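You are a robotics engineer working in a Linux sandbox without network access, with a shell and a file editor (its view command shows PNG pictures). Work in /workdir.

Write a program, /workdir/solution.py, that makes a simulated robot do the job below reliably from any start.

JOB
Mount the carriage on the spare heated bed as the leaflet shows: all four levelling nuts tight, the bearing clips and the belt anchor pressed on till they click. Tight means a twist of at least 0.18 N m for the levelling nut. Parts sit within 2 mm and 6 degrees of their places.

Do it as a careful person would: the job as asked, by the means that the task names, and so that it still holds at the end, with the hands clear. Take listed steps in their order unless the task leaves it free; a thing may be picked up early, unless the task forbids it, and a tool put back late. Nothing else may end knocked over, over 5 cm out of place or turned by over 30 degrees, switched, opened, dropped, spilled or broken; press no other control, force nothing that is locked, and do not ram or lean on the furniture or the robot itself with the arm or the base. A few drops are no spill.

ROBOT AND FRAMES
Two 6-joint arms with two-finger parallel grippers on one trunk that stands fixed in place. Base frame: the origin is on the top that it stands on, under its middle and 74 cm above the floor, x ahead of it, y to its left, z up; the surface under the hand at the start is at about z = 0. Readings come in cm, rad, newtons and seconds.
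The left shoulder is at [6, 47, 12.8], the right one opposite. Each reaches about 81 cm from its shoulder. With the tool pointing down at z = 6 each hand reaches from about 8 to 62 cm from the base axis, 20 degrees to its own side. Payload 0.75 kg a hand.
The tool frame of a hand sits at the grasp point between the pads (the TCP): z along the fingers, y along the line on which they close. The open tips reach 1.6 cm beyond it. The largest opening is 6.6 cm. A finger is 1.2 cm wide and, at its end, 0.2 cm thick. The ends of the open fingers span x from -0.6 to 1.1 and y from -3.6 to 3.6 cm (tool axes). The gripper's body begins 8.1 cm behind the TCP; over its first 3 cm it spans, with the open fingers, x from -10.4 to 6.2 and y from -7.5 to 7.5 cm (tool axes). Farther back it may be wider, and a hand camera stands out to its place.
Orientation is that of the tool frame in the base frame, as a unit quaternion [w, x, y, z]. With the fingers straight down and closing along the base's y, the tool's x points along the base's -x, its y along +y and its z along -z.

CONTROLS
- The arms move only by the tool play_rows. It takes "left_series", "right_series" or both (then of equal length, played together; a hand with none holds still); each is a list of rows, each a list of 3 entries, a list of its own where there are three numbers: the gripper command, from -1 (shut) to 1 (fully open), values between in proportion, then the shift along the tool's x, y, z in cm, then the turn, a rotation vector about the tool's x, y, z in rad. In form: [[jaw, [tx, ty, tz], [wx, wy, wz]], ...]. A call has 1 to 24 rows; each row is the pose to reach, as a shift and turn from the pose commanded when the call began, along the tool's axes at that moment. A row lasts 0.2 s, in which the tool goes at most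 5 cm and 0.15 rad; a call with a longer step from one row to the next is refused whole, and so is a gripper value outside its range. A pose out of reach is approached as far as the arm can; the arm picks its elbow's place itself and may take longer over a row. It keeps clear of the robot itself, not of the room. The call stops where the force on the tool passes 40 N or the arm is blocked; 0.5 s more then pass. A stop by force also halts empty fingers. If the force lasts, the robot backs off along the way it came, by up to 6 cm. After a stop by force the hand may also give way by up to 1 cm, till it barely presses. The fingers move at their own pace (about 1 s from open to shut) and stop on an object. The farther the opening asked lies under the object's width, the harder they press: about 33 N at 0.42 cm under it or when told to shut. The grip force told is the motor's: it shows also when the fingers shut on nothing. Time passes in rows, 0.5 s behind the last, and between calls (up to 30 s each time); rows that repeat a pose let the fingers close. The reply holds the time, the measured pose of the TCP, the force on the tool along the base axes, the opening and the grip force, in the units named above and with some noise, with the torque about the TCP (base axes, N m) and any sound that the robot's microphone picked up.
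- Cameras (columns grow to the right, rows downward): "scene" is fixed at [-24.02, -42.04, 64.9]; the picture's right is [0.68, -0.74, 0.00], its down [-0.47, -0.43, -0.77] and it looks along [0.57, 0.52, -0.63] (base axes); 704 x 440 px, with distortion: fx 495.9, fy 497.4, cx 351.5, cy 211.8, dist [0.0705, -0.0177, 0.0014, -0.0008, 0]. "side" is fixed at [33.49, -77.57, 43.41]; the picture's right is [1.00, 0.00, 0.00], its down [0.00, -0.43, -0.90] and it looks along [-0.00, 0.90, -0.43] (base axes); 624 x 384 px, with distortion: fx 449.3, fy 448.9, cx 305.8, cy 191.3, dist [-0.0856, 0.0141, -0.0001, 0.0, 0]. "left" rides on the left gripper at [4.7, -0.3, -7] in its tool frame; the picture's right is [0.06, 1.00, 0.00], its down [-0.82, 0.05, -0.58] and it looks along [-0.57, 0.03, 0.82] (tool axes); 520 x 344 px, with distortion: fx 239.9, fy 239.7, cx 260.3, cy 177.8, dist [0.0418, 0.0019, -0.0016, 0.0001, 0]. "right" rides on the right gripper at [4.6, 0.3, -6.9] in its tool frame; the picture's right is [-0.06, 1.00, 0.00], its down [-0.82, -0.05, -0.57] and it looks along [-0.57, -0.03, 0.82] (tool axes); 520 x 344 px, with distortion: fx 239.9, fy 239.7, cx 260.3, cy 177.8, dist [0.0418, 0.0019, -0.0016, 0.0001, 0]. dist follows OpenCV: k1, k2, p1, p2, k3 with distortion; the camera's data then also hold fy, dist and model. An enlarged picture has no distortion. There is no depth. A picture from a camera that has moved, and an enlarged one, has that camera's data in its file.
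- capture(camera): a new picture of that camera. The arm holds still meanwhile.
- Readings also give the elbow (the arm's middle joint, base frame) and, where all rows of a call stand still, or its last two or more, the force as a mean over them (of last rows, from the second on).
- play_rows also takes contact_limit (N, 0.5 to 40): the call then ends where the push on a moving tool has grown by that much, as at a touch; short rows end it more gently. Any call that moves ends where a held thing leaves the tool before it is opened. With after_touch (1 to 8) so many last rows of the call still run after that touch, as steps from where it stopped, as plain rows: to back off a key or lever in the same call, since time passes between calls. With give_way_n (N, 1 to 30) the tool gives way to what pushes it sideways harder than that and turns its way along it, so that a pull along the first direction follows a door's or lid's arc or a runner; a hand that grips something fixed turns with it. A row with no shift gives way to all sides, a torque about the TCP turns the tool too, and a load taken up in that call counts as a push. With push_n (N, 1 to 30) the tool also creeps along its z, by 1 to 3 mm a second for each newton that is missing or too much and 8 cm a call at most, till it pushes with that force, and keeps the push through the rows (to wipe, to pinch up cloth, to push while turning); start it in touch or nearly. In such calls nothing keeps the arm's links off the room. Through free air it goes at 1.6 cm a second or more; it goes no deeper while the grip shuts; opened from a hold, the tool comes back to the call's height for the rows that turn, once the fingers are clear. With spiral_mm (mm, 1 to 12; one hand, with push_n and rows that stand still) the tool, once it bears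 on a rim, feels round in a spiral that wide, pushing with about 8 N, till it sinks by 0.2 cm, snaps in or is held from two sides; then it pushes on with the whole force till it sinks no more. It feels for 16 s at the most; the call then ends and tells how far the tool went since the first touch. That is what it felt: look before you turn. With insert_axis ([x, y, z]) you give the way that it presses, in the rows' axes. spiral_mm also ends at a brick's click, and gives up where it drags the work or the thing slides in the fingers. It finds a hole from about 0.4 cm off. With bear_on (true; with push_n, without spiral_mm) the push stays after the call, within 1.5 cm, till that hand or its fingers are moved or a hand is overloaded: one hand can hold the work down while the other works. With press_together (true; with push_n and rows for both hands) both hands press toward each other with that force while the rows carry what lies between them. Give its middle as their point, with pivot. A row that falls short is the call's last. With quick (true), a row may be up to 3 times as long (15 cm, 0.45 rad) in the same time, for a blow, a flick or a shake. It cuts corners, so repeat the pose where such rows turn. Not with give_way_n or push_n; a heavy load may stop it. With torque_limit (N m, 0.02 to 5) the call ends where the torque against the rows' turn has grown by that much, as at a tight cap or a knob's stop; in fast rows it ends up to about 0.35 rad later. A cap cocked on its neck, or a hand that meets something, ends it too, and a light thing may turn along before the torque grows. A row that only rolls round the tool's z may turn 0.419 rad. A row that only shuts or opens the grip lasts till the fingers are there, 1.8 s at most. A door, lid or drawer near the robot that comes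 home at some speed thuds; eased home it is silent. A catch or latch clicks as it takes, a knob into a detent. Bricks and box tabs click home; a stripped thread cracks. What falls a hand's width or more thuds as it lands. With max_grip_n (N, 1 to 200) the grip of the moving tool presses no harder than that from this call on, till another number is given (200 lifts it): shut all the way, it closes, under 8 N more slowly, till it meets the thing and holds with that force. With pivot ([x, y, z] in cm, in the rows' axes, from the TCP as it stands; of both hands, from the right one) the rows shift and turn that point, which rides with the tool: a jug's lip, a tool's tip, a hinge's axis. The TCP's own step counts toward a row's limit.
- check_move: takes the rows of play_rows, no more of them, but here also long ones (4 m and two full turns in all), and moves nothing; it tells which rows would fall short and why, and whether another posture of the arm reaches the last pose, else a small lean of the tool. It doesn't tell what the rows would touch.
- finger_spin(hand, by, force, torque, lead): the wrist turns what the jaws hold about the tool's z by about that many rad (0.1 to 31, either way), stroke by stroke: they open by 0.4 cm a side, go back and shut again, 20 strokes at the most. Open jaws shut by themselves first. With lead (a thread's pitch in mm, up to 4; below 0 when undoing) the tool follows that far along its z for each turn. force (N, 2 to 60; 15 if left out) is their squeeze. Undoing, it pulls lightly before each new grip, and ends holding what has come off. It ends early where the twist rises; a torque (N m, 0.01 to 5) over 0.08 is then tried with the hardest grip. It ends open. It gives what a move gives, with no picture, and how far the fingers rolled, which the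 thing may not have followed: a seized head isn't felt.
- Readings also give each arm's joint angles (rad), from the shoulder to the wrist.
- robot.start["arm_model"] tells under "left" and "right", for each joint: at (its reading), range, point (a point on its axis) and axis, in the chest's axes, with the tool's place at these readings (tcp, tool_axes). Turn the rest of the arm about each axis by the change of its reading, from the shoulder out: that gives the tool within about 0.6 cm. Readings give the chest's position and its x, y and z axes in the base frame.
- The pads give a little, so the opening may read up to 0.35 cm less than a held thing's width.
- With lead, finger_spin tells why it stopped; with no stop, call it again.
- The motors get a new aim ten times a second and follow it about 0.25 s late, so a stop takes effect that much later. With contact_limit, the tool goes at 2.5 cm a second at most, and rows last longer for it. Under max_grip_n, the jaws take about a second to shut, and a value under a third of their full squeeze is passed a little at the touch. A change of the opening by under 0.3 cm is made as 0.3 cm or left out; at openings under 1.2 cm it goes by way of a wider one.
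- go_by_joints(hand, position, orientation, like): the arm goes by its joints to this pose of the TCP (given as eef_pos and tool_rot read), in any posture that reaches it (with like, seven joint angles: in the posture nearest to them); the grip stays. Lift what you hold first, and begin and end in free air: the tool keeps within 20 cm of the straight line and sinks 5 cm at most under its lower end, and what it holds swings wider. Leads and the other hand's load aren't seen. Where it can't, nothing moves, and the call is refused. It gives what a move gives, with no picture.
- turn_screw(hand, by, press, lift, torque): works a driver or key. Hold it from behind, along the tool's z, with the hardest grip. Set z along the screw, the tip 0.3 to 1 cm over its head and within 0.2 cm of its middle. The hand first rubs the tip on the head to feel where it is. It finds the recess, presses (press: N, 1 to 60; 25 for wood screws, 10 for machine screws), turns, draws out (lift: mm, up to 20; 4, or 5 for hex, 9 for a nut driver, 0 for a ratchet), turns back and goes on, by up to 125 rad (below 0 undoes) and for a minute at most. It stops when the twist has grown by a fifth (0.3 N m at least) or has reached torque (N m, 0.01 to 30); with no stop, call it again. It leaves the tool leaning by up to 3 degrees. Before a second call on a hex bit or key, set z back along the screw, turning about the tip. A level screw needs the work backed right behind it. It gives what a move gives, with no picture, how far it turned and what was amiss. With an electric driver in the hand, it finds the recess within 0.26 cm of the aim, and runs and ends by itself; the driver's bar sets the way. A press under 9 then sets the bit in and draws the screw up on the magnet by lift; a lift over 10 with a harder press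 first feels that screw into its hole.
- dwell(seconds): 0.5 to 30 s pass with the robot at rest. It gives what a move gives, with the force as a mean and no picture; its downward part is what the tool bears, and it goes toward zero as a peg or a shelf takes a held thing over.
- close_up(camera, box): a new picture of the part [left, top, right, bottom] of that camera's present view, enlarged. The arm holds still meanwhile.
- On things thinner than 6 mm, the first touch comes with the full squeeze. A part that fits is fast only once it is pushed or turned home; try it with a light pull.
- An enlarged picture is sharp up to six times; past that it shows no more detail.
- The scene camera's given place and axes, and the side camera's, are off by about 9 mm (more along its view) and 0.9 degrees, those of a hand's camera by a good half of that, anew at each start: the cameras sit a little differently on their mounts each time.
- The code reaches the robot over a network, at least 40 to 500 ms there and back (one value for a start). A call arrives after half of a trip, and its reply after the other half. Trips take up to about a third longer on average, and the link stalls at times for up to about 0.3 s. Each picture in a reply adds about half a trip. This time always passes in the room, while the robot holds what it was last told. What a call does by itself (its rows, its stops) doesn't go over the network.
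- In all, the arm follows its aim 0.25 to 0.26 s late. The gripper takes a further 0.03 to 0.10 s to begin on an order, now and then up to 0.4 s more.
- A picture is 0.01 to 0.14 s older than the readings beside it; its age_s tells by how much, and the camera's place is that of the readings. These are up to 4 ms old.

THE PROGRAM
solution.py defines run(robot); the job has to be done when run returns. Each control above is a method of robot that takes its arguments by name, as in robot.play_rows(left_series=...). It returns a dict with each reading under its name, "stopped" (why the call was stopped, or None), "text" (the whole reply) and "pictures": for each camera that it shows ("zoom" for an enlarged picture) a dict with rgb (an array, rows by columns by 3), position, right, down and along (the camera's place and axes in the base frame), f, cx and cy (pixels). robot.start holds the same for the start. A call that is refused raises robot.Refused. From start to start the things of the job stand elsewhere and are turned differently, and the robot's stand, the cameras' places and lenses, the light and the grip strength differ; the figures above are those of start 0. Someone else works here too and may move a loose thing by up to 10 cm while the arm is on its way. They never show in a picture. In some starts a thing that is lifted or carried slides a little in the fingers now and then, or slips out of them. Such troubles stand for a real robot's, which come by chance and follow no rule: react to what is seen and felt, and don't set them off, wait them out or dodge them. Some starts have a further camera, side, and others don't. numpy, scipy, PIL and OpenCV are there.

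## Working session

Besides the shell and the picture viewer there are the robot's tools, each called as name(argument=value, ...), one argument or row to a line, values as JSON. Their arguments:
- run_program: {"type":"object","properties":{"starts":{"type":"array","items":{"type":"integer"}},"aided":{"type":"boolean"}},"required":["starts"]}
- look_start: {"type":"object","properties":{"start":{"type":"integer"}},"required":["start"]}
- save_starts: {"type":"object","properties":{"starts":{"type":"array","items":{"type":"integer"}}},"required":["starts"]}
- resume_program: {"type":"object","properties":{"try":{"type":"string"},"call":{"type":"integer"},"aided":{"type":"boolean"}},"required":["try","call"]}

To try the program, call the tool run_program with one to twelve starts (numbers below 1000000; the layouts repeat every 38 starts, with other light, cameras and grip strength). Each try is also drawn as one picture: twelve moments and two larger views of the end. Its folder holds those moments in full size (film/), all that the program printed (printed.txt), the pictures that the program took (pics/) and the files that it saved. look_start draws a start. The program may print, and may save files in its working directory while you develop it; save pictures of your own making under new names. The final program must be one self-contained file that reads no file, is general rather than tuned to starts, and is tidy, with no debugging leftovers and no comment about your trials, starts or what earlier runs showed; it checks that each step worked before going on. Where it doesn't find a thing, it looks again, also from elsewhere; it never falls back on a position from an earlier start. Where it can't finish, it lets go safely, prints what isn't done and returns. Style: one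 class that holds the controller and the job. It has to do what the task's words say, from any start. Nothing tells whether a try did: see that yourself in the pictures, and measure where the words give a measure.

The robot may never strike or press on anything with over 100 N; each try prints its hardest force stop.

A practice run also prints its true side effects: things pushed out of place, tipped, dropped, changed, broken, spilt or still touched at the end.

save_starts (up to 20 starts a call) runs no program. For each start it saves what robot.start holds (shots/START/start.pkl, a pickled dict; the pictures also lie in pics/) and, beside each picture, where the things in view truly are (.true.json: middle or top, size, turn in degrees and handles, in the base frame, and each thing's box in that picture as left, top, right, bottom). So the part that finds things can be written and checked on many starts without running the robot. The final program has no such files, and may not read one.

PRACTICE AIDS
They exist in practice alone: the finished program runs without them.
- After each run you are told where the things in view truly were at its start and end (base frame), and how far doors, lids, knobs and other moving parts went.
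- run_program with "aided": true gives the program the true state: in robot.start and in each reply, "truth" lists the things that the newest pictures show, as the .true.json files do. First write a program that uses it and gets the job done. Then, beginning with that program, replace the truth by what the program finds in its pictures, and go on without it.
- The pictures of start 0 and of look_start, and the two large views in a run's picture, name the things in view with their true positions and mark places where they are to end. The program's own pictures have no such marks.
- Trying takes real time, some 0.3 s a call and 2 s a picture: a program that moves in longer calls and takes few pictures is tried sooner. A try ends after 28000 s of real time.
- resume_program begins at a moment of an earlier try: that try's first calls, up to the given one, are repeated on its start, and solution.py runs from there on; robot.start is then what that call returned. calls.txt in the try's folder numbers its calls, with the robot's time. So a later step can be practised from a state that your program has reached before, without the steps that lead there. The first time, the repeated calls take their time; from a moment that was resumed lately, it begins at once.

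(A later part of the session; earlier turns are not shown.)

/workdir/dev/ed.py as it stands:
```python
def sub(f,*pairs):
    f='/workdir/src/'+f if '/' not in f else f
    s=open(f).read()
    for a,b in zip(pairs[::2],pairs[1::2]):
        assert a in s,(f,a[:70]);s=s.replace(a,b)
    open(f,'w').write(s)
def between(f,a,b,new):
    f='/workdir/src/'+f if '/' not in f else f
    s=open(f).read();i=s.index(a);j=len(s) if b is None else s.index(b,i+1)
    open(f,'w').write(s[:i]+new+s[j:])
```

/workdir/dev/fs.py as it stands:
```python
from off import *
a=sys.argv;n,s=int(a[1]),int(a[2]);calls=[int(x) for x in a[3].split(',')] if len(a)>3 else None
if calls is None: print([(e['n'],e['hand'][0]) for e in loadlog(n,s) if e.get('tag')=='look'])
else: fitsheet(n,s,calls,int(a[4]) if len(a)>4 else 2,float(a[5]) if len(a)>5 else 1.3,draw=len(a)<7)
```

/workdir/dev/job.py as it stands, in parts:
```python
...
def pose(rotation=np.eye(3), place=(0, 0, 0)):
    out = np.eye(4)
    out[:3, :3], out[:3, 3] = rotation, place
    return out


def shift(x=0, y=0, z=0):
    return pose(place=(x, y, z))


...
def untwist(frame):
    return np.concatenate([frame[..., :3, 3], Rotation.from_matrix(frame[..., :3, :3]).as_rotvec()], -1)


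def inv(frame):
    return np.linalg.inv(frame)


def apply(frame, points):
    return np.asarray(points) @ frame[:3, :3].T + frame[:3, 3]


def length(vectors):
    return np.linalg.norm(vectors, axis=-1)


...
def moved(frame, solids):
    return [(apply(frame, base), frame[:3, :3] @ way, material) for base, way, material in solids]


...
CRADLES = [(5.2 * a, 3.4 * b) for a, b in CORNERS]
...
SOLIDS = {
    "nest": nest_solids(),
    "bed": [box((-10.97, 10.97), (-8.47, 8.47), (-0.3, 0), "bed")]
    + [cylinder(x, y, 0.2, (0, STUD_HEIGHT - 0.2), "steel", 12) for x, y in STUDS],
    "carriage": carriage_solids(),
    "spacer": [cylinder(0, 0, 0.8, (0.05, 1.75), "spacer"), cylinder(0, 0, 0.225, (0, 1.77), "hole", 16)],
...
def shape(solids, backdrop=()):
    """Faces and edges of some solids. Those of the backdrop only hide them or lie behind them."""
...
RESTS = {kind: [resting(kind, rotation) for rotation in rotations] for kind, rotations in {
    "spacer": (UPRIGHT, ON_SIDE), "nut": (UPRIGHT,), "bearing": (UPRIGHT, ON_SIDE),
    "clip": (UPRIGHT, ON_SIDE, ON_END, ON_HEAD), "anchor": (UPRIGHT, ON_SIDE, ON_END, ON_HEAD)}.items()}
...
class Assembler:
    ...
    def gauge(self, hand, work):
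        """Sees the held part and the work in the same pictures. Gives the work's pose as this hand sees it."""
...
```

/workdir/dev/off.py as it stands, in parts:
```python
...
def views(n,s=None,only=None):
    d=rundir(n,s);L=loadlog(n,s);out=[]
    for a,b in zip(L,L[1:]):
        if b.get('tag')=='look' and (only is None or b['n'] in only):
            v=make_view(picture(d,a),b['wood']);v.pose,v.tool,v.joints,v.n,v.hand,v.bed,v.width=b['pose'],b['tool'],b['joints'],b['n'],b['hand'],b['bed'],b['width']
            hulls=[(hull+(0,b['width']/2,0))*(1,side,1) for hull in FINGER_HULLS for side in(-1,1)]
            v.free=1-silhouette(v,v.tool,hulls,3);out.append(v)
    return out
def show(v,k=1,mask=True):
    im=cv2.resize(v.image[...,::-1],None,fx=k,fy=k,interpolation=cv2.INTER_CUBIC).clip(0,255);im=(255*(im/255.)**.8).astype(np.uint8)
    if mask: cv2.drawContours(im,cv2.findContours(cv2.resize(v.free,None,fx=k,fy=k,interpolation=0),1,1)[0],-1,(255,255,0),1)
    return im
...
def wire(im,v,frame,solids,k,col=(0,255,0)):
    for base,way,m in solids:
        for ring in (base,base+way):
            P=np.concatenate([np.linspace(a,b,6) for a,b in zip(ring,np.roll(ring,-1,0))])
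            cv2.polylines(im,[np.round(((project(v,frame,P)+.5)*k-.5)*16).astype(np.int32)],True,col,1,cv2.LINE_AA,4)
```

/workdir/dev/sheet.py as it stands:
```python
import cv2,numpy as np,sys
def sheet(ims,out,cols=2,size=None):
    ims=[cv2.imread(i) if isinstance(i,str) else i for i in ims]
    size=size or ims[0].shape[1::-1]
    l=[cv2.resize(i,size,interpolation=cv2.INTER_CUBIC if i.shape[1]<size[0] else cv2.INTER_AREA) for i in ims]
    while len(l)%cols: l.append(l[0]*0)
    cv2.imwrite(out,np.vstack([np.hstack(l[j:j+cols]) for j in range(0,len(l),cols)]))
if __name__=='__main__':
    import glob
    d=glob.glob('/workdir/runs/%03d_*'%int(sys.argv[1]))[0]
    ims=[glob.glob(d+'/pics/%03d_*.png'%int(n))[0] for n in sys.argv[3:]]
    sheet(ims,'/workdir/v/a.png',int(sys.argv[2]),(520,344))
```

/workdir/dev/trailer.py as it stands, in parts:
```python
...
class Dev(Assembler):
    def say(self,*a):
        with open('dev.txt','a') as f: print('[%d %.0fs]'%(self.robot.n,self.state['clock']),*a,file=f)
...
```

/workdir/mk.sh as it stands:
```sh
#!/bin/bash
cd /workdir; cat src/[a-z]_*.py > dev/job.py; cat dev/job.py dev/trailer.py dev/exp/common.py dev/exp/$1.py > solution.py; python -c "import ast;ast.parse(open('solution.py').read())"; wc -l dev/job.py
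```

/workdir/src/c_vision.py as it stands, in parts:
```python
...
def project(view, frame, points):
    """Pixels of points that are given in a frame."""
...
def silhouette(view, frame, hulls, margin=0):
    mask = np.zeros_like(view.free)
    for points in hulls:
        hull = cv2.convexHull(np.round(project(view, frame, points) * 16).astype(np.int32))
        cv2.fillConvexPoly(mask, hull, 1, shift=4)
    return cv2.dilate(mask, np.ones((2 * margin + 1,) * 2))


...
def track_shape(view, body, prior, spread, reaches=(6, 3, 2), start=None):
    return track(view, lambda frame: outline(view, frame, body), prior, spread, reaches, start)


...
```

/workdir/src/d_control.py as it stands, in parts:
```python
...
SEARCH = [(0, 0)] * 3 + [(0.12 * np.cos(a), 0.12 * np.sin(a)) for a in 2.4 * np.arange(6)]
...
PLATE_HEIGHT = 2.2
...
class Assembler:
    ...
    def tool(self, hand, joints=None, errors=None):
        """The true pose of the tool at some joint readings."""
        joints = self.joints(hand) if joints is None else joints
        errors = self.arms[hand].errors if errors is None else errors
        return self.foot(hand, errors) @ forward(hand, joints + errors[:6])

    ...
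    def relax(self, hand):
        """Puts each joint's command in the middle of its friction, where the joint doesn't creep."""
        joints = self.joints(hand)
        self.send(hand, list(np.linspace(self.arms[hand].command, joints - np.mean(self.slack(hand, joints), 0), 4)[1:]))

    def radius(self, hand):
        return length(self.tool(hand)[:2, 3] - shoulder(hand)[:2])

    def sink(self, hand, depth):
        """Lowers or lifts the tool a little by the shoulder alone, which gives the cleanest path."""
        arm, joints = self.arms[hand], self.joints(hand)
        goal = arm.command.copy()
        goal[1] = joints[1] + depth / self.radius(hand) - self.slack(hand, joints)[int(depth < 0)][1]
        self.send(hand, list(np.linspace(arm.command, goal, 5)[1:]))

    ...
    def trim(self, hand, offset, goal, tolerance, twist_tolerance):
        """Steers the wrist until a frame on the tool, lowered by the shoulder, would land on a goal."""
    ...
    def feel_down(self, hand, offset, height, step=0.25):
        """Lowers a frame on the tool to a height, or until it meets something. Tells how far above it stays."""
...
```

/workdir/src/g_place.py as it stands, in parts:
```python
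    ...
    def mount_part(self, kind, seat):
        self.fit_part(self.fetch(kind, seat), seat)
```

resume_program(
  try="021_start0",
  call=240,
)

```text
start 0: the program ran to its end; ended at 1619 s after 705 calls; force stops 0; side effects: none; picture: runs/031_start0/film.png
truly, at the start (base frame, cm): bed carriage middle [35.9, 36.7, 1.9], turned 180.0 degrees; silicone spacer middle [19.2, -1.1, 0.9], turned 89.0 degrees; linear bearing middle [22.8, -21.1, 0.7], turned 86.0 degrees; silicone spacer middle [45.9, -17.6, 0.9], turned 175.0 degrees; linear bearing middle [41.6, -12.2, 0.7], turned 26.0 degrees; silicone spacer middle [8.8, -14.0, 0.9], turned -115.0 degrees; linear bearing middle [48.3, 18.5, 0.7], turned -29.0 degrees; silicone spacer middle [23.2, -14.0, 0.9], turned -141.0 degrees; linear bearing middle [55.9, -11.7, 0.7], turned 67.0 degrees; levelling nut middle [48.4, 0.2, 0.5], turned -101.0 degrees; levelling nut middle [21.1, -31.1, 0.5], turned 8.0 degrees; levelling nut middle [54.4, -17.6, 0.5], turned 127.0 degrees; levelling nut middle [46.4, -23.8, 0.5], turned -53.0 degrees; bearing clip middle [17.3, 3.2, 1.0], turned -65.0 degrees; bearing clip middle [22.3, -7.3, 1.0], turned -76.0 degrees; bearing clip middle [19.1, -16.5, 1.0], turned -76.0 degrees
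truly, at the end (base frame, cm): bed carriage middle [34.8, 8.0, 3.6], turned 90.0 degrees; linear bearing middle [31.5, 2.8, 4.0], turned 90.0 degrees; silicone spacer middle [27.3, -1.9, 2.0], turned -172.0 degrees; linear bearing middle [38.2, 2.7, 4.1], turned 90.0 degrees; silicone spacer middle [42.3, -2.0, 2.0], turned -143.0 degrees; linear bearing middle [38.3, 13.1, 4.0], turned -91.0 degrees; silicone spacer middle [27.4, 18.1, 2.0], turned -128.0 degrees; linear bearing middle [31.5, 13.2, 4.0], turned -90.0 degrees; levelling nut middle [48.4, 0.2, 0.5], turned -101.0 degrees; levelling nut middle [21.1, -31.1, 0.5], turned 8.0 degrees; levelling nut middle [54.4, -17.6, 0.5], turned 127.0 degrees; levelling nut middle [27.4, 18.1, 3.8], turned -10.0 degrees; bearing clip middle [38.3, 13.1, 4.3], turned 89.0 degrees; bearing clip middle [38.2, 2.7, 4.3], turned -90.0 degrees; bearing clip middle [31.5, 13.2, 4.3], turned 89.0 degrees; bearing clip middle [31.4, 2.8, 4.3], turned 90.0 degrees
press None stops None
```

```bash
cd /workdir; grep -v '  trim\|  feel\|gauge\|stroke False' runs/031_start0/dev.txt | cut -c1-200
```

```text
[258 444s] picked anchor [ 8.42 -2.06  0.09] [ 0.72 -0.12  2.6 ] 1.84
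[288 493s] picked anchor [14.09 -2.43  0.02] [ 0.29 -0.05  2.39] 1.84
[306 516s] stop 0.20 [ 0.02  0.04 -0.7   0.   -0.45  0.  ]
[307 517s] settle 0.00 0.12 [34.22  8.22] [0.4, -1.2, 5.7]
[308 519s] press 10 [34.21  8.21  3.39] [1.2, -2.0, 10.8] None
[309 520s] NOTE play_rows {'heard': 'snap'}
[309 520s] press 16 [34.22  8.21  3.29] [3.4, -5.3, 14.8] snap
[312 525s] == fitted anchor True
[328 549s] picked bearing [ 41.12 -12.07  -0.05] [ 0.46 -0.13  2.41] 2.28
[346 573s] stop 0.06 [-0.09  0.13 -0.64  0.31  0.17 -0.05]
[347 574s] settle 0.00 0.05 [37.51  3.02] [-6.6, -8.5, 4.7]
[350 579s] == fitted bearing True
[364 598s] picked bearing [ 22.26 -20.76   0.01] [ 0.39 -0.05  2.18] 2.28
[384 626s] stop 0.01 [ 0.01 -0.04 -0.69 -0.05  1.04 -0.16]
[385 627s] settle 0.00 -0.00 [30.81  3.06] [-4.7, -8.0, 5.7]
[388 632s] == fitted bearing True
[403 655s] picked bearing [47.94 18.6  -0.02] [ 0.33 -0.06  2.28] 2.28
[419 675s] stop -0.00 [ 0.    0.05 -0.7  -0.31 -0.91  0.18]
[420 676s] settle 0.00 -0.01 [37.56 13.4 ] [-0.5, 1.7, 5.5]
[423 681s] == fitted bearing True
[444 713s] picked bearing [ 59.67 -18.39  -0.06] [0.61 0.19 2.33] 2.28
[475 766s] picked bearing [13.84 -2.47 -0.02] [0.21 0.02 1.89] 2.28
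[490 784s] stop 0.19 [ 0.01  0.05 -0.51  0.9  -0.56 -0.35]
[491 785s] settle 0.00 0.19 [30.75 13.39] [0.1, 0.5, 9.9]
[494 794s] settle 0.25 0.18 [30.76 13.37] [-2.2, 3.1, 8.8]
[497 803s] settle 0.35 0.19 [30.78 13.35] [-3.4, 5.9, 7.1]
[500 812s] settle 0.45 0.19 [30.91 13.19] [-1.1, 1.7, 8.6]
[503 822s] settle 0.45 0.20 [30.95 13.18] [-2.3, 3.4, 5.8]
[519 842s] stop 0.14 [ 0.01  0.06 -0.56  0.22 -0.92  0.09]
[520 843s] settle 0.00 0.14 [30.86 13.27] [-2.3, 2.0, 8.4]
[523 848s] == fitted bearing True
[537 868s] picked clip [21.95 -7.21  0.03] [0.4  0.08 2.33] 2.75
[552 886s] stop 0.50 [-0.03  0.04 -0.3   0.2  -0.82 -0.1 ]
[553 888s] settle 0.00 0.50 [37.7   2.92] [1.0, -0.6, 8.3]
[556 897s] settle 0.25 0.49 [37.76  2.9 ] [-3.3, 6.5, 6.0]
[559 906s] settle 0.35 0.11 [37.73  2.87] [2.6, -0.4, 11.7]
[560 908s] press 10 [37.74  2.86  3.4 ] [1.6, -0.2, 15.2] None
[561 909s] press 16 [37.75  2.89  3.35] [3.6, -4.1, 19.6] None
[562 911s] NOTE play_rows {'heard': 'snap'}
[562 911s] press 22 [37.75  2.91  3.27] [-3.1, 4.9, 19.8] snap
[565 915s] == fitted clip True
[582 942s] picked clip [ 49.37 -12.25  -0.13] [0.26 0.02 2.38] 2.75
[597 963s] stop 0.51 [ 0.07  0.01 -0.29  0.04 -0.06  0.23]
[598 965s] settle 0.00 0.51 [30.84  2.96] [0.6, 0.6, 10.6]
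[601 974s] settle 0.25 0.51 [30.86  2.99] [-3.5, -9.1, 6.1]
[604 983s] settle 0.35 0.51 [30.91  3.15] [-5.8, -11.2, 9.0]
[607 992s] settle 0.45 0.49 [30.97  3.15] [-7.9, -15.8, 6.5]
[610 1001s] settle 0.45 0.47 [31.02  3.12] [-6.1, -11.3, 9.6]
[620 1014s] stop 0.51 [-0.03  0.06 -0.29  1.89  0.23  0.06]
[621 1015s] settle 0.00 0.51 [30.95  3.03] [-2.4, -4.7, 6.6]
[624 1024s] settle 0.25 0.50 [30.97  3.1 ] [-6.0, -12.0, 5.9]
[627 1034s] settle 0.35 0.49 [31.01  3.14] [-3.5, -8.3, 9.0]
[630 1043s] settle 0.45 0.14 [31.11  3.14] [-2.8, -7.3, 10.1]
[631 1044s] press 10 [31.1   3.14  3.38] [-4.4, -11.4, 11.4] None
[632 1046s] press 16 [31.09  3.14  3.32] [-5.2, -10.4, 15.2] None
[633 1047s] NOTE play_rows {'heard': 'snap'}
[633 1047s] press 22 [31.05  3.12  3.26] [-5.0, -8.5, 22.4] snap
[636 1052s] == fitted clip True
[651 1079s] picked clip [16.78  3.13  0.02] [ 0.38 -0.08  2.46] 2.75
[669 1106s] stop 0.48 [-0.   -0.13 -0.32 -0.1   1.04 -0.02]
[670 1108s] settle 0.00 0.47 [37.63 13.44] [0.3, 1.0, 10.1]
[673 1116s] settle 0.25 0.47 [37.61 13.46] [-0.2, 0.4, 8.3]
[676 1126s] settle 0.35 0.50 [37.51 13.46] [-3.1, 2.8, 7.2]
[679 1135s] settle 0.45 0.49 [37.53 13.44] [-2.8, 2.5, 7.4]
[682 1144s] settle 0.45 0.48 [37.56 13.45] [-3.1, 2.6, 8.0]
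[692 1155s] stop 0.47 [-0.05 -0.02 -0.33  0.17  0.69  0.24]
[693 1157s] settle 0.00 0.46 [37.82 13.46] [0.6, -0.4, 9.2]
[696 1166s] settle 0.25 0.47 [37.77 13.5 ] [-2.3, 3.3, 8.3]
[699 1175s] settle 0.35 0.11 [37.73 13.47] [-0.4, 0.5, 7.9]
[700 1176s] press 10 [37.73 13.46  3.36] [1.1, -0.9, 12.1] None
[701 1178s] press 16 [37.72 13.48  3.34] [1.6, -1.5, 16.0] None
[702 1179s] NOTE play_rows {'heard': 'snap'}
[702 1179s] press 22 [37.74 13.45  3.27] [2.1, -3.2, 20.5] snap
[705 1184s] == fitted clip True
[719 1206s] picked clip [ 18.64 -16.22  -0.05] [0.36 0.   2.42] 2.75
[747 1256s] picked clip [14.12 -0.55 -0.  ] [ 0.36 -0.02  2.45] 2.75
[765 1280s] stop 0.50 [ 0.   -0.07 -0.3  -0.65  0.67  0.  ]
[766 1282s] settle 0.00 0.50 [30.8  13.39] [-1.5, 2.2, 8.4]
[769 1291s] settle 0.25 0.48 [30.82 13.37] [0.9, 0.2, 9.8]
[772 1300s] settle 0.35 0.49 [30.76 13.41] [-1.9, 2.8, 10.9]
[775 1309s] settle 0.45 0.50 [30.79 13.32] [-1.8, 2.0, 10.4]
[778 1318s] settle 0.45 0.52 [30.88 13.24] [-1.0, 2.3, 8.9]
[791 1334s] stop 0.48 [-0.04 -0.14 -0.32 -0.96  0.69  0.  ]
[792 1336s] settle 0.00 0.48 [30.85 13.21] [0.6, -0.2, 10.1]
[795 1345s] settle 0.25 0.49 [30.83 13.23] [-1.1, 2.6, 6.8]
[798 1354s] settle 0.35 0.49 [30.78 13.26] [-3.3, 5.1, 8.4]
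[801 1363s] settle 0.45 0.50 [30.82 13.24] [-1.0, 1.7, 9.1]
[804 1372s] settle 0.45 0.48 [30.96 13.12] [-0.5, 1.4, 10.6]
[814 1384s] stop 0.52 [-0.03 -0.04 -0.28 -1.25  1.15  0.02]
[815 1385s] settle 0.00 0.52 [31.01 13.13] [-3.9, 5.4, 7.2]
[818 1394s] settle 0.25 0.52 [31.03 13.14] [-1.4, 3.3, 9.6]
[821 1404s] settle 0.35 0.20 [31.07 13.15] [-3.3, 4.1, 6.6]
[822 1405s] press 10 [31.06 13.15  3.4 ] [-2.9, 4.4, 11.2] None
[823 1406s] press 16 [31.06 13.14  3.35] [0.5, 0.0, 16.6] None
[824 1408s] NOTE play_rows {'heard': 'snap'}
[824 1408s] press 22 [31.05 13.2   3.27] [0.7, -0.8, 23.2] snap
[827 1412s] == fitted clip True
[842 1436s] picked nut [ 45.89 -23.71   0.04] [-0.16 -0.    1.67] 3.23
[872 1488s] picked nut [14.22 -0.46  0.08] [ 0.17 -0.03  1.85] 3.26
[888 1509s] stop 0.97 [-0.02  0.1  -0.43  1.63  0.22 -0.14]
[891 1512s] down 0.41997438045091
[925 1593s] stroke True [-0.06 -0.09  0.7 ] 2.63 3.2 [-0.01, -0.15, -0.17]
[933 1603s] tighten 0.12 2.592 2.58 [0.18] 3.2
[935 1606s] tighten 0.24 2.473 2.46 [0.15] 3.2
[937 1608s] tighten 0.36 2.353 2.34 [0.24] 3.2
[939 1611s] tighten 0.48 2.246 2.22 [0.29] 3.2
[941 1613s] tighten 0.60 2.124 2.1 [0.28] 3.2
[943 1616s] tighten 0.72 2.012 1.98 [0.43] 3.2
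[945 1619s] == fitted nut True
```

```bash
cd /workdir/dev; grep 'gauge\|stop' ../runs/031_start0/dev.txt | awk -F'[][ ]' '$2>540 && $2<830' | cut -c1-150 | head -40; python fs.py 31 0 546,547,566,591,592,637 3 1.25
```

```text
[542 875s] gauge 0.93 0.88/150 [ 0.02  0.04  0.    0.02 -0.33  0.25] [0.34 0.01 2.23] [0.12 0.55]
[543 875s] gauge 0.88 0.82/198 [ 0.03  0.02  0.01  0.01 -0.32  0.25] [0.31 0.02 2.22] [-0.35  1.35]
[546 879s] gauge 0.98 0.82/95 [-0.    0.06  0.03  0.17 -0.23  0.2 ] [0.34 0.01 2.2 ] [-0.7  0.9]
[547 879s] gauge 0.92 0.84/169 [ 0.02  0.05  0.04  0.15 -0.22  0.22] [0.31 0.03 2.22] [-0.68  1.32]
[552 886s] stop 0.50 [-0.03  0.04 -0.3   0.2  -0.82 -0.1 ]
[588 954s] gauge 0.98 0.90/228 [ 0.    0.09 -0.02  0.04 -0.05  0.15] [0.19 0.   2.23] [-0.73  0.98]
[589 954s] gauge 0.94 0.79/246 [ 0.02  0.07 -0.03  0.05 -0.07  0.15] [0.2  0.02 2.16] [-0.65  1.73]
[592 957s] gauge 1.00 0.89/226 [-0.02  0.11 -0.04  0.04 -0.03  0.17] [0.21 0.   2.17] [-0.56  1.6 ]
[593 957s] gauge 0.94 0.85/199 [-0.02  0.11 -0.05  0.03 -0.06  0.17] [0.2  0.02 2.17] [-0.62  1.7 ]
[597 963s] stop 0.51 [ 0.07  0.01 -0.29  0.04 -0.06  0.23]
[613 1004s] gauge 0.96 0.85/194 [ 0.14 -0.04 -0.04  0.01  0.08  0.11] [0.23 0.01 2.17] [-0.64  0.36]
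[614 1004s] gauge 0.89 0.83/154 [ 0.14 -0.04 -0.06 -0.    0.05  0.12] [0.23 0.02 2.15] [-0.58  0.07]
[620 1014s] stop 0.51 [-0.03  0.06 -0.29  1.89  0.23  0.06]
[657 1092s] gauge 0.97 0.82/132 [ 0.01 -0.06  0.02  0.2   0.12  0.12] [0.42 0.01 2.42] [ 0.06 -0.91]
[658 1092s] gauge 0.93 0.87/187 [ 0.02 -0.09  0.03  0.17  0.1   0.09] [0.39 0.03 2.43] [ 0.4  -1.34]
[661 1096s] gauge 1.00 0.82/97 [ 0.06 -0.05  0.01  0.26  0.14 -0.05] [0.42 0.02 2.41] [ 0.43 -1.17]
[662 1096s] gauge 0.91 0.80/149 [ 0.12 -0.01  0.01  0.24  0.14 -0.04] [0.39 0.03 2.43] [ 0.74 -1.38]
[669 1106s] stop 0.48 [-0.   -0.13 -0.32 -0.1   1.04 -0.02]
[685 1147s] gauge 0.98 0.81/86 [ 0.06 -0.07  0.03  0.28  0.12  0.05] [0.42 0.01 2.41] [ 0.25 -0.99]
[686 1147s] gauge 0.90 0.82/133 [ 0.08 -0.09  0.01  0.28  0.14  0.06] [0.39 0.03 2.43] [ 0.32 -1.06]
[692 1155s] stop 0.47 [-0.05 -0.02 -0.33  0.17  0.69  0.24]
[753 1266s] gauge 0.87 0.84/202 [ 0.05  0.02 -0.02  0.04  0.08  0.3 ] [ 0.36 -0.01  2.36] [-0.46 -0.28]
[754 1266s] gauge 0.87 0.71/177 [ 0.03 -0.02 -0.01  0.05  0.09  0.27] [0.33 0.01 2.35] [-0.13 -1.51]
[757 1270s] gauge 0.93 0.83/171 [ 0.07  0.02 -0.02  0.09 -0.04  0.28] [0.36 0.   2.32] [ 0.21 -1.06]
[758 1270s] gauge 0.90 0.70/117 [ 0.09  0.05 -0.03  0.08 -0.03  0.28] [0.33 0.02 2.35] [ 0.05 -1.38]
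[765 1280s] stop 0.50 [ 0.   -0.07 -0.3  -0.65  0.67  0.  ]
[781 1321s] gauge 0.87 0.82/171 [-0.12 -0.09 -0.04  0.02 -0.12  0.25] [0.37 0.   2.32] [ 0.17 -0.68]
[782 1321s] gauge 0.90 0.71/113 [-0.11 -0.07 -0.04  0.03 -0.12  0.23] [0.34 0.01 2.35] [ 0.02 -1.01]
[791 1334s] stop 0.48 [-0.04 -0.14 -0.32 -0.96  0.69  0.  ]
[807 1375s] gauge 0.89 0.83/176 [-0.23 -0.14 -0.06 -0.02 -0.01  0.03] [0.38 0.   2.32] [ 0.14 -0.35]
[808 1375s] gauge 0.90 0.71/112 [-0.21 -0.11 -0.06 -0.02 -0.01  0.04] [0.35 0.01 2.34] [ 0.07 -0.77]
[814 1384s] stop 0.52 [-0.03 -0.04 -0.28 -1.25  1.15  0.02]
```

View /workdir/v/a.png

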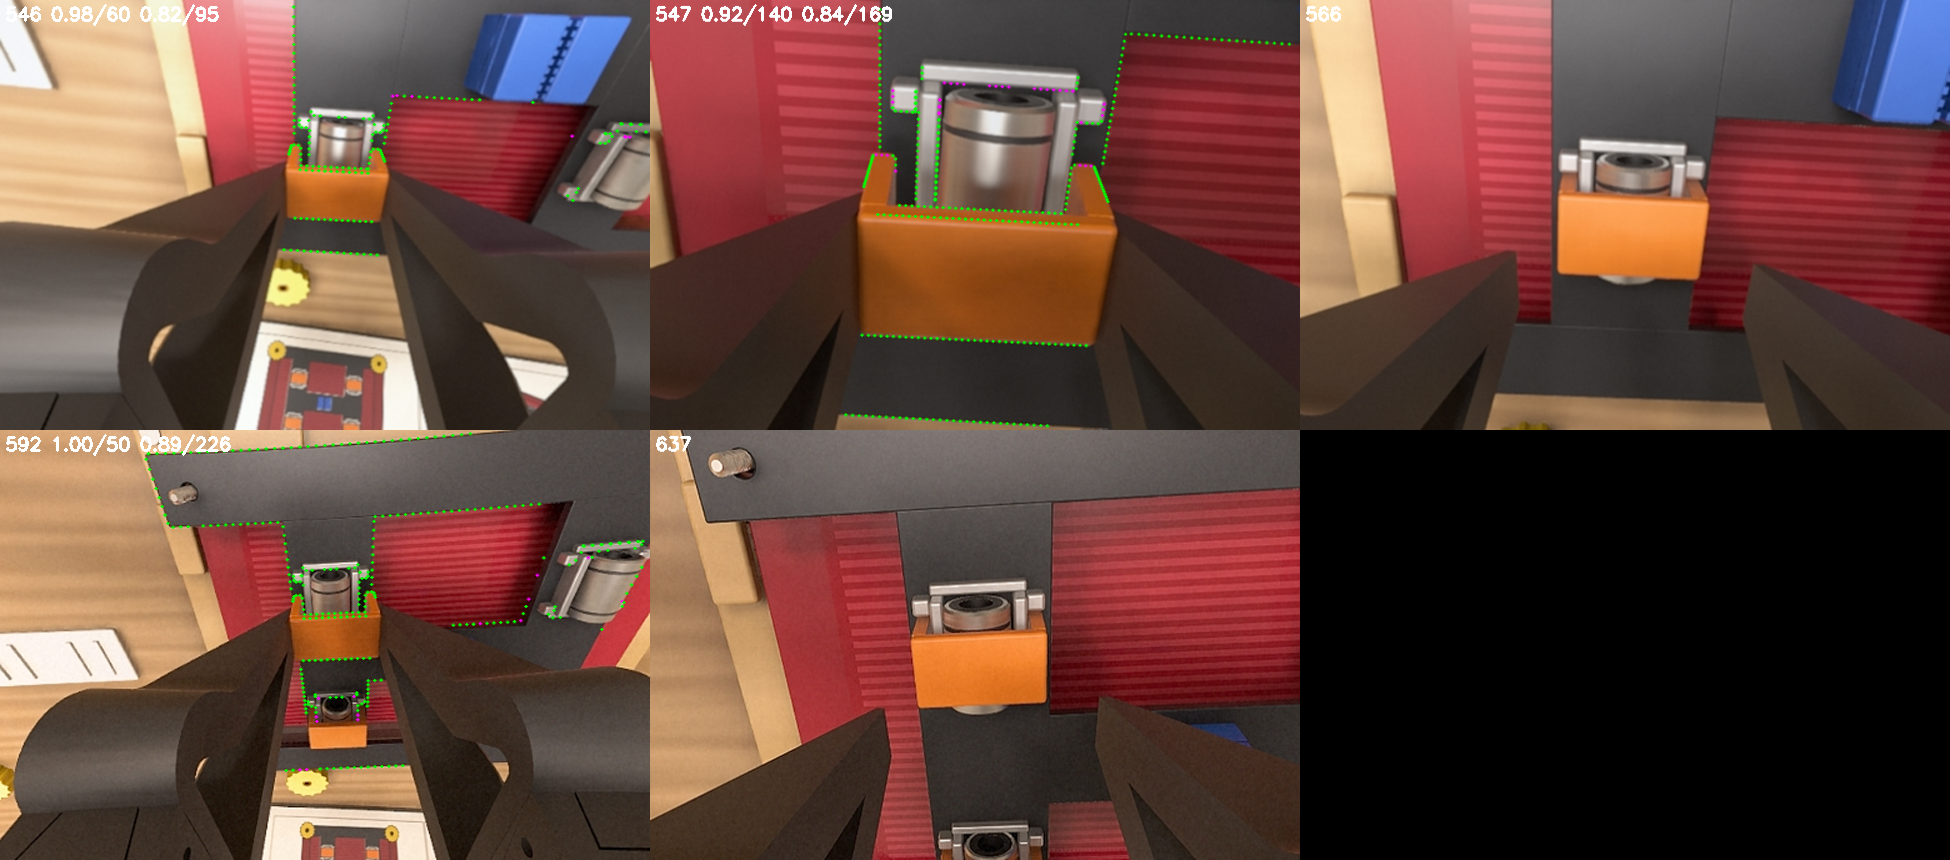

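```bash
cd /workdir/dev; cat > t3.py <<'E'
from off import *
body=shape(moved(shift(z=2.2),SOLIDS['carriage']),SOLIDS['bed']+SOLIDS['nest'])
ims=[]
for run,calls in ((30,[375,386,389]),(31,[566,637,706,828])):
  for v in views(run,0,calls):
    c=min(CRADLES,key=lambda c:length(apply(v.bed,(*c,0))[:2]-v.tool[:2,3]));seat=shift(*c,2.2)
    r=RESTS['clip'][0]
    f=track_shape(v,r.body,v.bed@seat,(.3,.3,.2,.03,.03,.05),(14,8,4,2))
    free=v.free.copy();v.free=v.free&~silhouette(v,f.pose,r.hulls,4)
    b=shape(moved(shift(z=2.2),SOLIDS['carriage']),SOLIDS['bed']+SOLIDS['nest']+moved(seat,SOLIDS['bearing'][:1]))
    w=track_shape(v,b,v.bed,(.3,.3,.05,.003,.003,.01),(14,10,6,3,2))
    d=v.tool[:3,:3].T@(f.pose[:3,3]-(w.pose@seat)[:3,3])
    print(run,v.n,v.hand,'%.2f %.2f'%(f.score,w.score),d,untwist(inv(w.pose@seat)@f.pose)[3:]*57)
    v.free=free
    im=show(v,3,False);wire(im,v,w.pose,moved(shift(z=2.2),SOLIDS['carriage']),3);wire(im,v,f.pose,r.solids,3,(255,255,0))
    u,vv=(project(v,f.pose,np.array([0,0,1.]))*3).astype(int);ims.append(im[max(vv-260,0):vv+240,max(u-300,0):u+300])
sheet(ims[:6],'/workdir/v/a.png',3,(600,500))
E
python t3.py
```

```text
30 375 left 0.79 0.83 [-0.01  0.03 -0.16] [ 0.48 -0.52 -0.22]
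30 386 left 0.76 0.86 [-0.05 -0.   -0.03] [-0.3  -0.34 -0.4 ]
30 389 left 0.76 0.82 [-0.03  0.    0.02] [-0.14 -0.15 -0.32]
31 566 left 0.78 0.74 [-0.03 -0.01  0.02] [-0.18  0.1  -0.12]
31 637 right 0.87 0.84 [-0.06  0.    0.07] [-0.32 -0.08 -0.01]
31 706 left 0.80 0.76 [-0.03 -0.    0.03] [-0.17  0.02 -0.3 ]
31 828 left 0.79 0.79 [0.1  0.01 0.04] [ 0.14 -0.23 -0.22]
```

View /workdir/v/a.png

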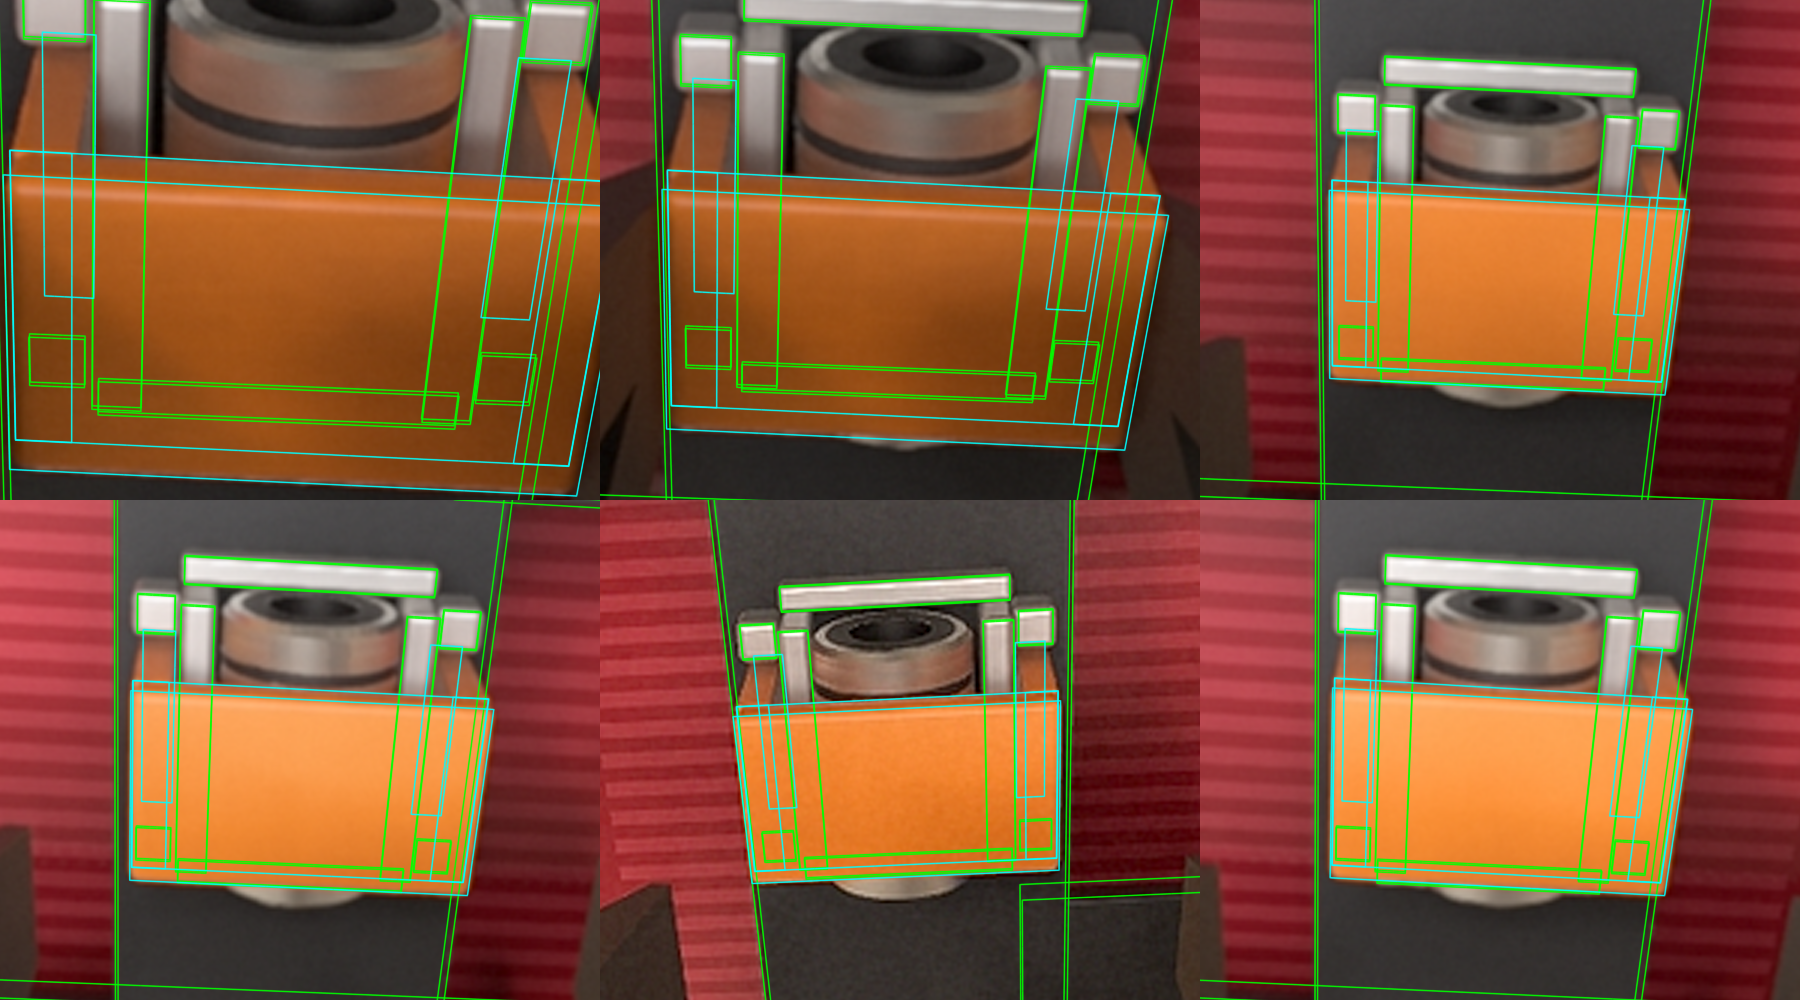

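```bash
cd /workdir/dev; python - <<'E'
from ed import *
between('d_control.py','    def scrub','    def clearance','')
between('g_place.py','        for search in SEARCH:','    def snap_on','''        work, place = self.gauge(hand, work), None
        for search in SEARCH:
            place = shift(*bias + (*search, 0)) @ work @ seat
            stop = self.radius(hand) if False else min(kind.entry, (self.tool(hand) @ held.offset)[2, 3] - place[2, 3])
            self.trim(hand, held.offset, place @ shift(z=stop), 0.04, 0.1 if held.rest.round else 0.005)
            height = self.feel_down(hand, held.offset, place[2, 3] + kind.inside - 0.12) + kind.inside - 0.12
            def err(): return self.tool(hand)[:3, :3].T @ ((self.tool(hand) @ held.offset)[:3, 3] - (work @ seat)[:3, 3])
            e0 = err()
            if height < kind.inside:
                self.say('stop %.2f' % height, e0)
                return work @ seat
            self.relax(hand)
            e1 = err()
            work = self.gauge(hand, work)
            self.say('stop %.2f' % height, e0, e1, 'seen', err())
            self.sink(hand, -0.35)
            self.relax(hand)
            self.say('lifted', err())
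        return None

''')
E
cd ..; cat > dev/exp/e4.py <<'E'
RESUME='/workdir/runs/021_start0/snap_carriage.pkl'
def experiment(j):
    j.robot.n=240
    for c in CRADLES: j.mount_part('clip',shift(*c,PLATE_HEIGHT))
    for c in CRADLES[:0]: j.mount_part('bearing',shift(*c,PLATE_HEIGHT))
E
./mk.sh e4
```

```text
1489 dev/job.py
```

resume_program(
  try="021_start0",
  call=240,
)

```text
start 0: the program ran to its end; ended at 857 s after 320 calls; force stops 0; side effects: none; picture: runs/032_start0/film.png
truly, at the start (base frame, cm): bed carriage middle [35.9, 36.7, 1.9], turned 180.0 degrees; silicone spacer middle [19.2, -1.1, 0.9], turned 89.0 degrees; linear bearing middle [22.8, -21.1, 0.7], turned 86.0 degrees; silicone spacer middle [45.9, -17.6, 0.9], turned 175.0 degrees; linear bearing middle [41.6, -12.2, 0.7], turned 26.0 degrees; silicone spacer middle [8.8, -14.0, 0.9], turned -115.0 degrees; linear bearing middle [48.3, 18.5, 0.7], turned -29.0 degrees; silicone spacer middle [23.2, -14.0, 0.9], turned -141.0 degrees; linear bearing middle [55.9, -11.7, 0.7], turned 67.0 degrees; levelling nut middle [48.4, 0.2, 0.5], turned -101.0 degrees; levelling nut middle [21.1, -31.1, 0.5], turned 8.0 degrees; levelling nut middle [54.4, -17.6, 0.5], turned 127.0 degrees; levelling nut middle [46.4, -23.8, 0.5], turned -53.0 degrees; bearing clip middle [17.3, 3.2, 1.0], turned -65.0 degrees; bearing clip middle [22.3, -7.3, 1.0], turned -76.0 degrees; bearing clip middle [19.1, -16.5, 1.0], turned -76.0 degrees
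truly, at the end (base frame, cm): bed carriage middle [34.7, 8.1, 3.6], turned 90.0 degrees; silicone spacer middle [42.2, 18.0, 2.0], turned 112.0 degrees; linear bearing middle [22.8, -21.1, 0.7], turned 86.0 degrees; silicone spacer middle [27.2, -2.0, 2.0], turned -172.0 degrees; linear bearing middle [41.6, -12.2, 0.7], turned 26.0 degrees; silicone spacer middle [42.3, -1.9, 2.0], turned -142.0 degrees; linear bearing middle [48.3, 18.5, 0.7], turned -29.0 degrees; silicone spacer middle [27.2, 18.0, 2.0], turned -128.0 degrees; linear bearing middle [55.9, -11.7, 0.7], turned 67.0 degrees; levelling nut middle [48.4, 0.2, 0.5], turned -101.0 degrees; levelling nut middle [21.1, -31.1, 0.5], turned 8.0 degrees; levelling nut middle [54.4, -17.6, 0.5], turned 127.0 degrees; levelling nut middle [46.4, -23.8, 0.5], turned -53.0 degrees; bearing clip middle [38.1, 13.3, 4.3], turned 90.0 degrees; bearing clip middle [38.1, 2.9, 4.3], turned -90.0 degrees; bearing clip middle [31.3, 13.3, 4.3], turned 90.0 degrees
press None stops None
```

```bash
cd /workdir; grep -v '  trim\|  feel\|gauge\|stroke False\|press' runs/032_start0/dev.txt | cut -c1-200
```

```text
[253 432s] picked clip [22.   -7.15 -0.01] [ 0.31 -0.08  2.29] 2.75
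[271 452s] stop 0.52 [ 0.02 -0.04 -0.52] [ 0.02 -0.04 -0.53] seen [ 0.04 -0.   -0.52]
[273 455s] lifted [ 0.03 -0.11 -0.69]
[279 464s] stop 0.19 [ 0.04  0.04 -0.19]
[282 468s] NOTE play_rows {'heard': 'snap'}
[285 472s] == fitted clip True
[301 499s] picked clip [ 49.36 -12.25  -0.14] [0.28 0.01 2.38] 2.75
[321 524s] stop 0.49 [ 0.03 -0.03 -0.49] [ 0.05 -0.08 -0.54] seen [ 0.05 -0.04 -0.54]
[323 527s] lifted [ 0.02 -0.05 -0.72]
[330 534s] stop 0.49 [ 0.04 -0.03 -0.49] [ 0.05 -0.06 -0.52] seen [ 0.07 -0.05 -0.51]
[332 537s] lifted [ 0.13 -0.03 -0.84]
[340 545s] stop 0.49 [ 0.05 -0.02 -0.49] [ 0.09 -0.06 -0.65] seen [ 0.07 -0.06 -0.65]
[342 549s] lifted [ 0.13 -0.09 -0.71]
[349 555s] stop 0.75 [-0.16  0.13 -0.76] [-0.15  0.11 -0.96] seen [-0.13  0.11 -0.98]
[351 559s] lifted [-0.04  0.11 -0.98]
[359 567s] stop 0.79 [ 0.12  0.17 -0.79] [ 0.12  0.12 -0.8 ] seen [ 0.11  0.13 -0.76]
[361 570s] lifted [ 0.2   0.01 -1.  ]
[371 582s] stop 0.57 [ 0.07 -0.06 -0.57] [ 0.11 -0.11 -0.58] seen [ 0.13 -0.04 -0.49]
[373 585s] lifted [ 0.14 -0.02 -0.87]
[377 591s] stop 0.17 [-0.02 -0.06 -0.17]
[380 596s] NOTE play_rows {'heard': 'snap'}
[383 600s] == fitted clip True
[399 630s] picked clip [16.81  3.12  0.01] [0.35 0.02 2.34] 2.75
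[414 653s] stop 0.18 [ 0.03  0.06 -0.18]
[418 659s] NOTE play_rows {'heard': 'snap'}
[421 664s] == fitted clip True
[436 688s] picked clip [ 18.65 -16.25  -0.05] [0.28 0.   2.43] 2.75
[465 739s] picked clip [14.03 -0.57  0.02] [0.27 0.   2.42] 2.75
[484 761s] stop 0.51 [ 0.03 -0.03 -0.51] [ 0.08 -0.05 -0.52] seen [ 0.09 -0.03 -0.52]
[486 765s] lifted [-0.11 -0.02 -0.81]
[498 778s] stop 0.50 [ 0.06  0.01 -0.5 ] [ 0.05  0.01 -0.52] seen [ 0.04  0.02 -0.52]
[500 782s] lifted [-0.02 -0.06 -0.79]
[508 790s] stop 0.48 [ 0.03  0.01 -0.48] [ 0.03  0.01 -0.5 ] seen [ 0.02  0.02 -0.52]
[510 794s] lifted [-0.04  0.03 -0.68]
[518 802s] stop 0.57 [-0.19 -0.02 -0.58] [-0.18  0.04 -0.59] seen [-0.16  0.03 -0.58]
[520 806s] lifted [-0.15 -0.1  -0.78]
[531 818s] stop 0.48 [ 0.18  0.07 -0.47] [ 0.18  0.09 -0.49] seen [ 0.17  0.04 -0.48]
[533 821s] lifted [ 0.13  0.02 -0.71]
[544 833s] stop 0.45 [-0.01 -0.1  -0.45] [-0.   -0.07 -0.47] seen [ 0.01 -0.02 -0.47]
[546 837s] lifted [-0.01 -0.04 -0.72]
[553 846s] stop 0.23 [-0.03  0.17 -0.23]
[557 852s] NOTE play_rows {'heard': 'snap'}
[560 857s] == fitted clip True
```

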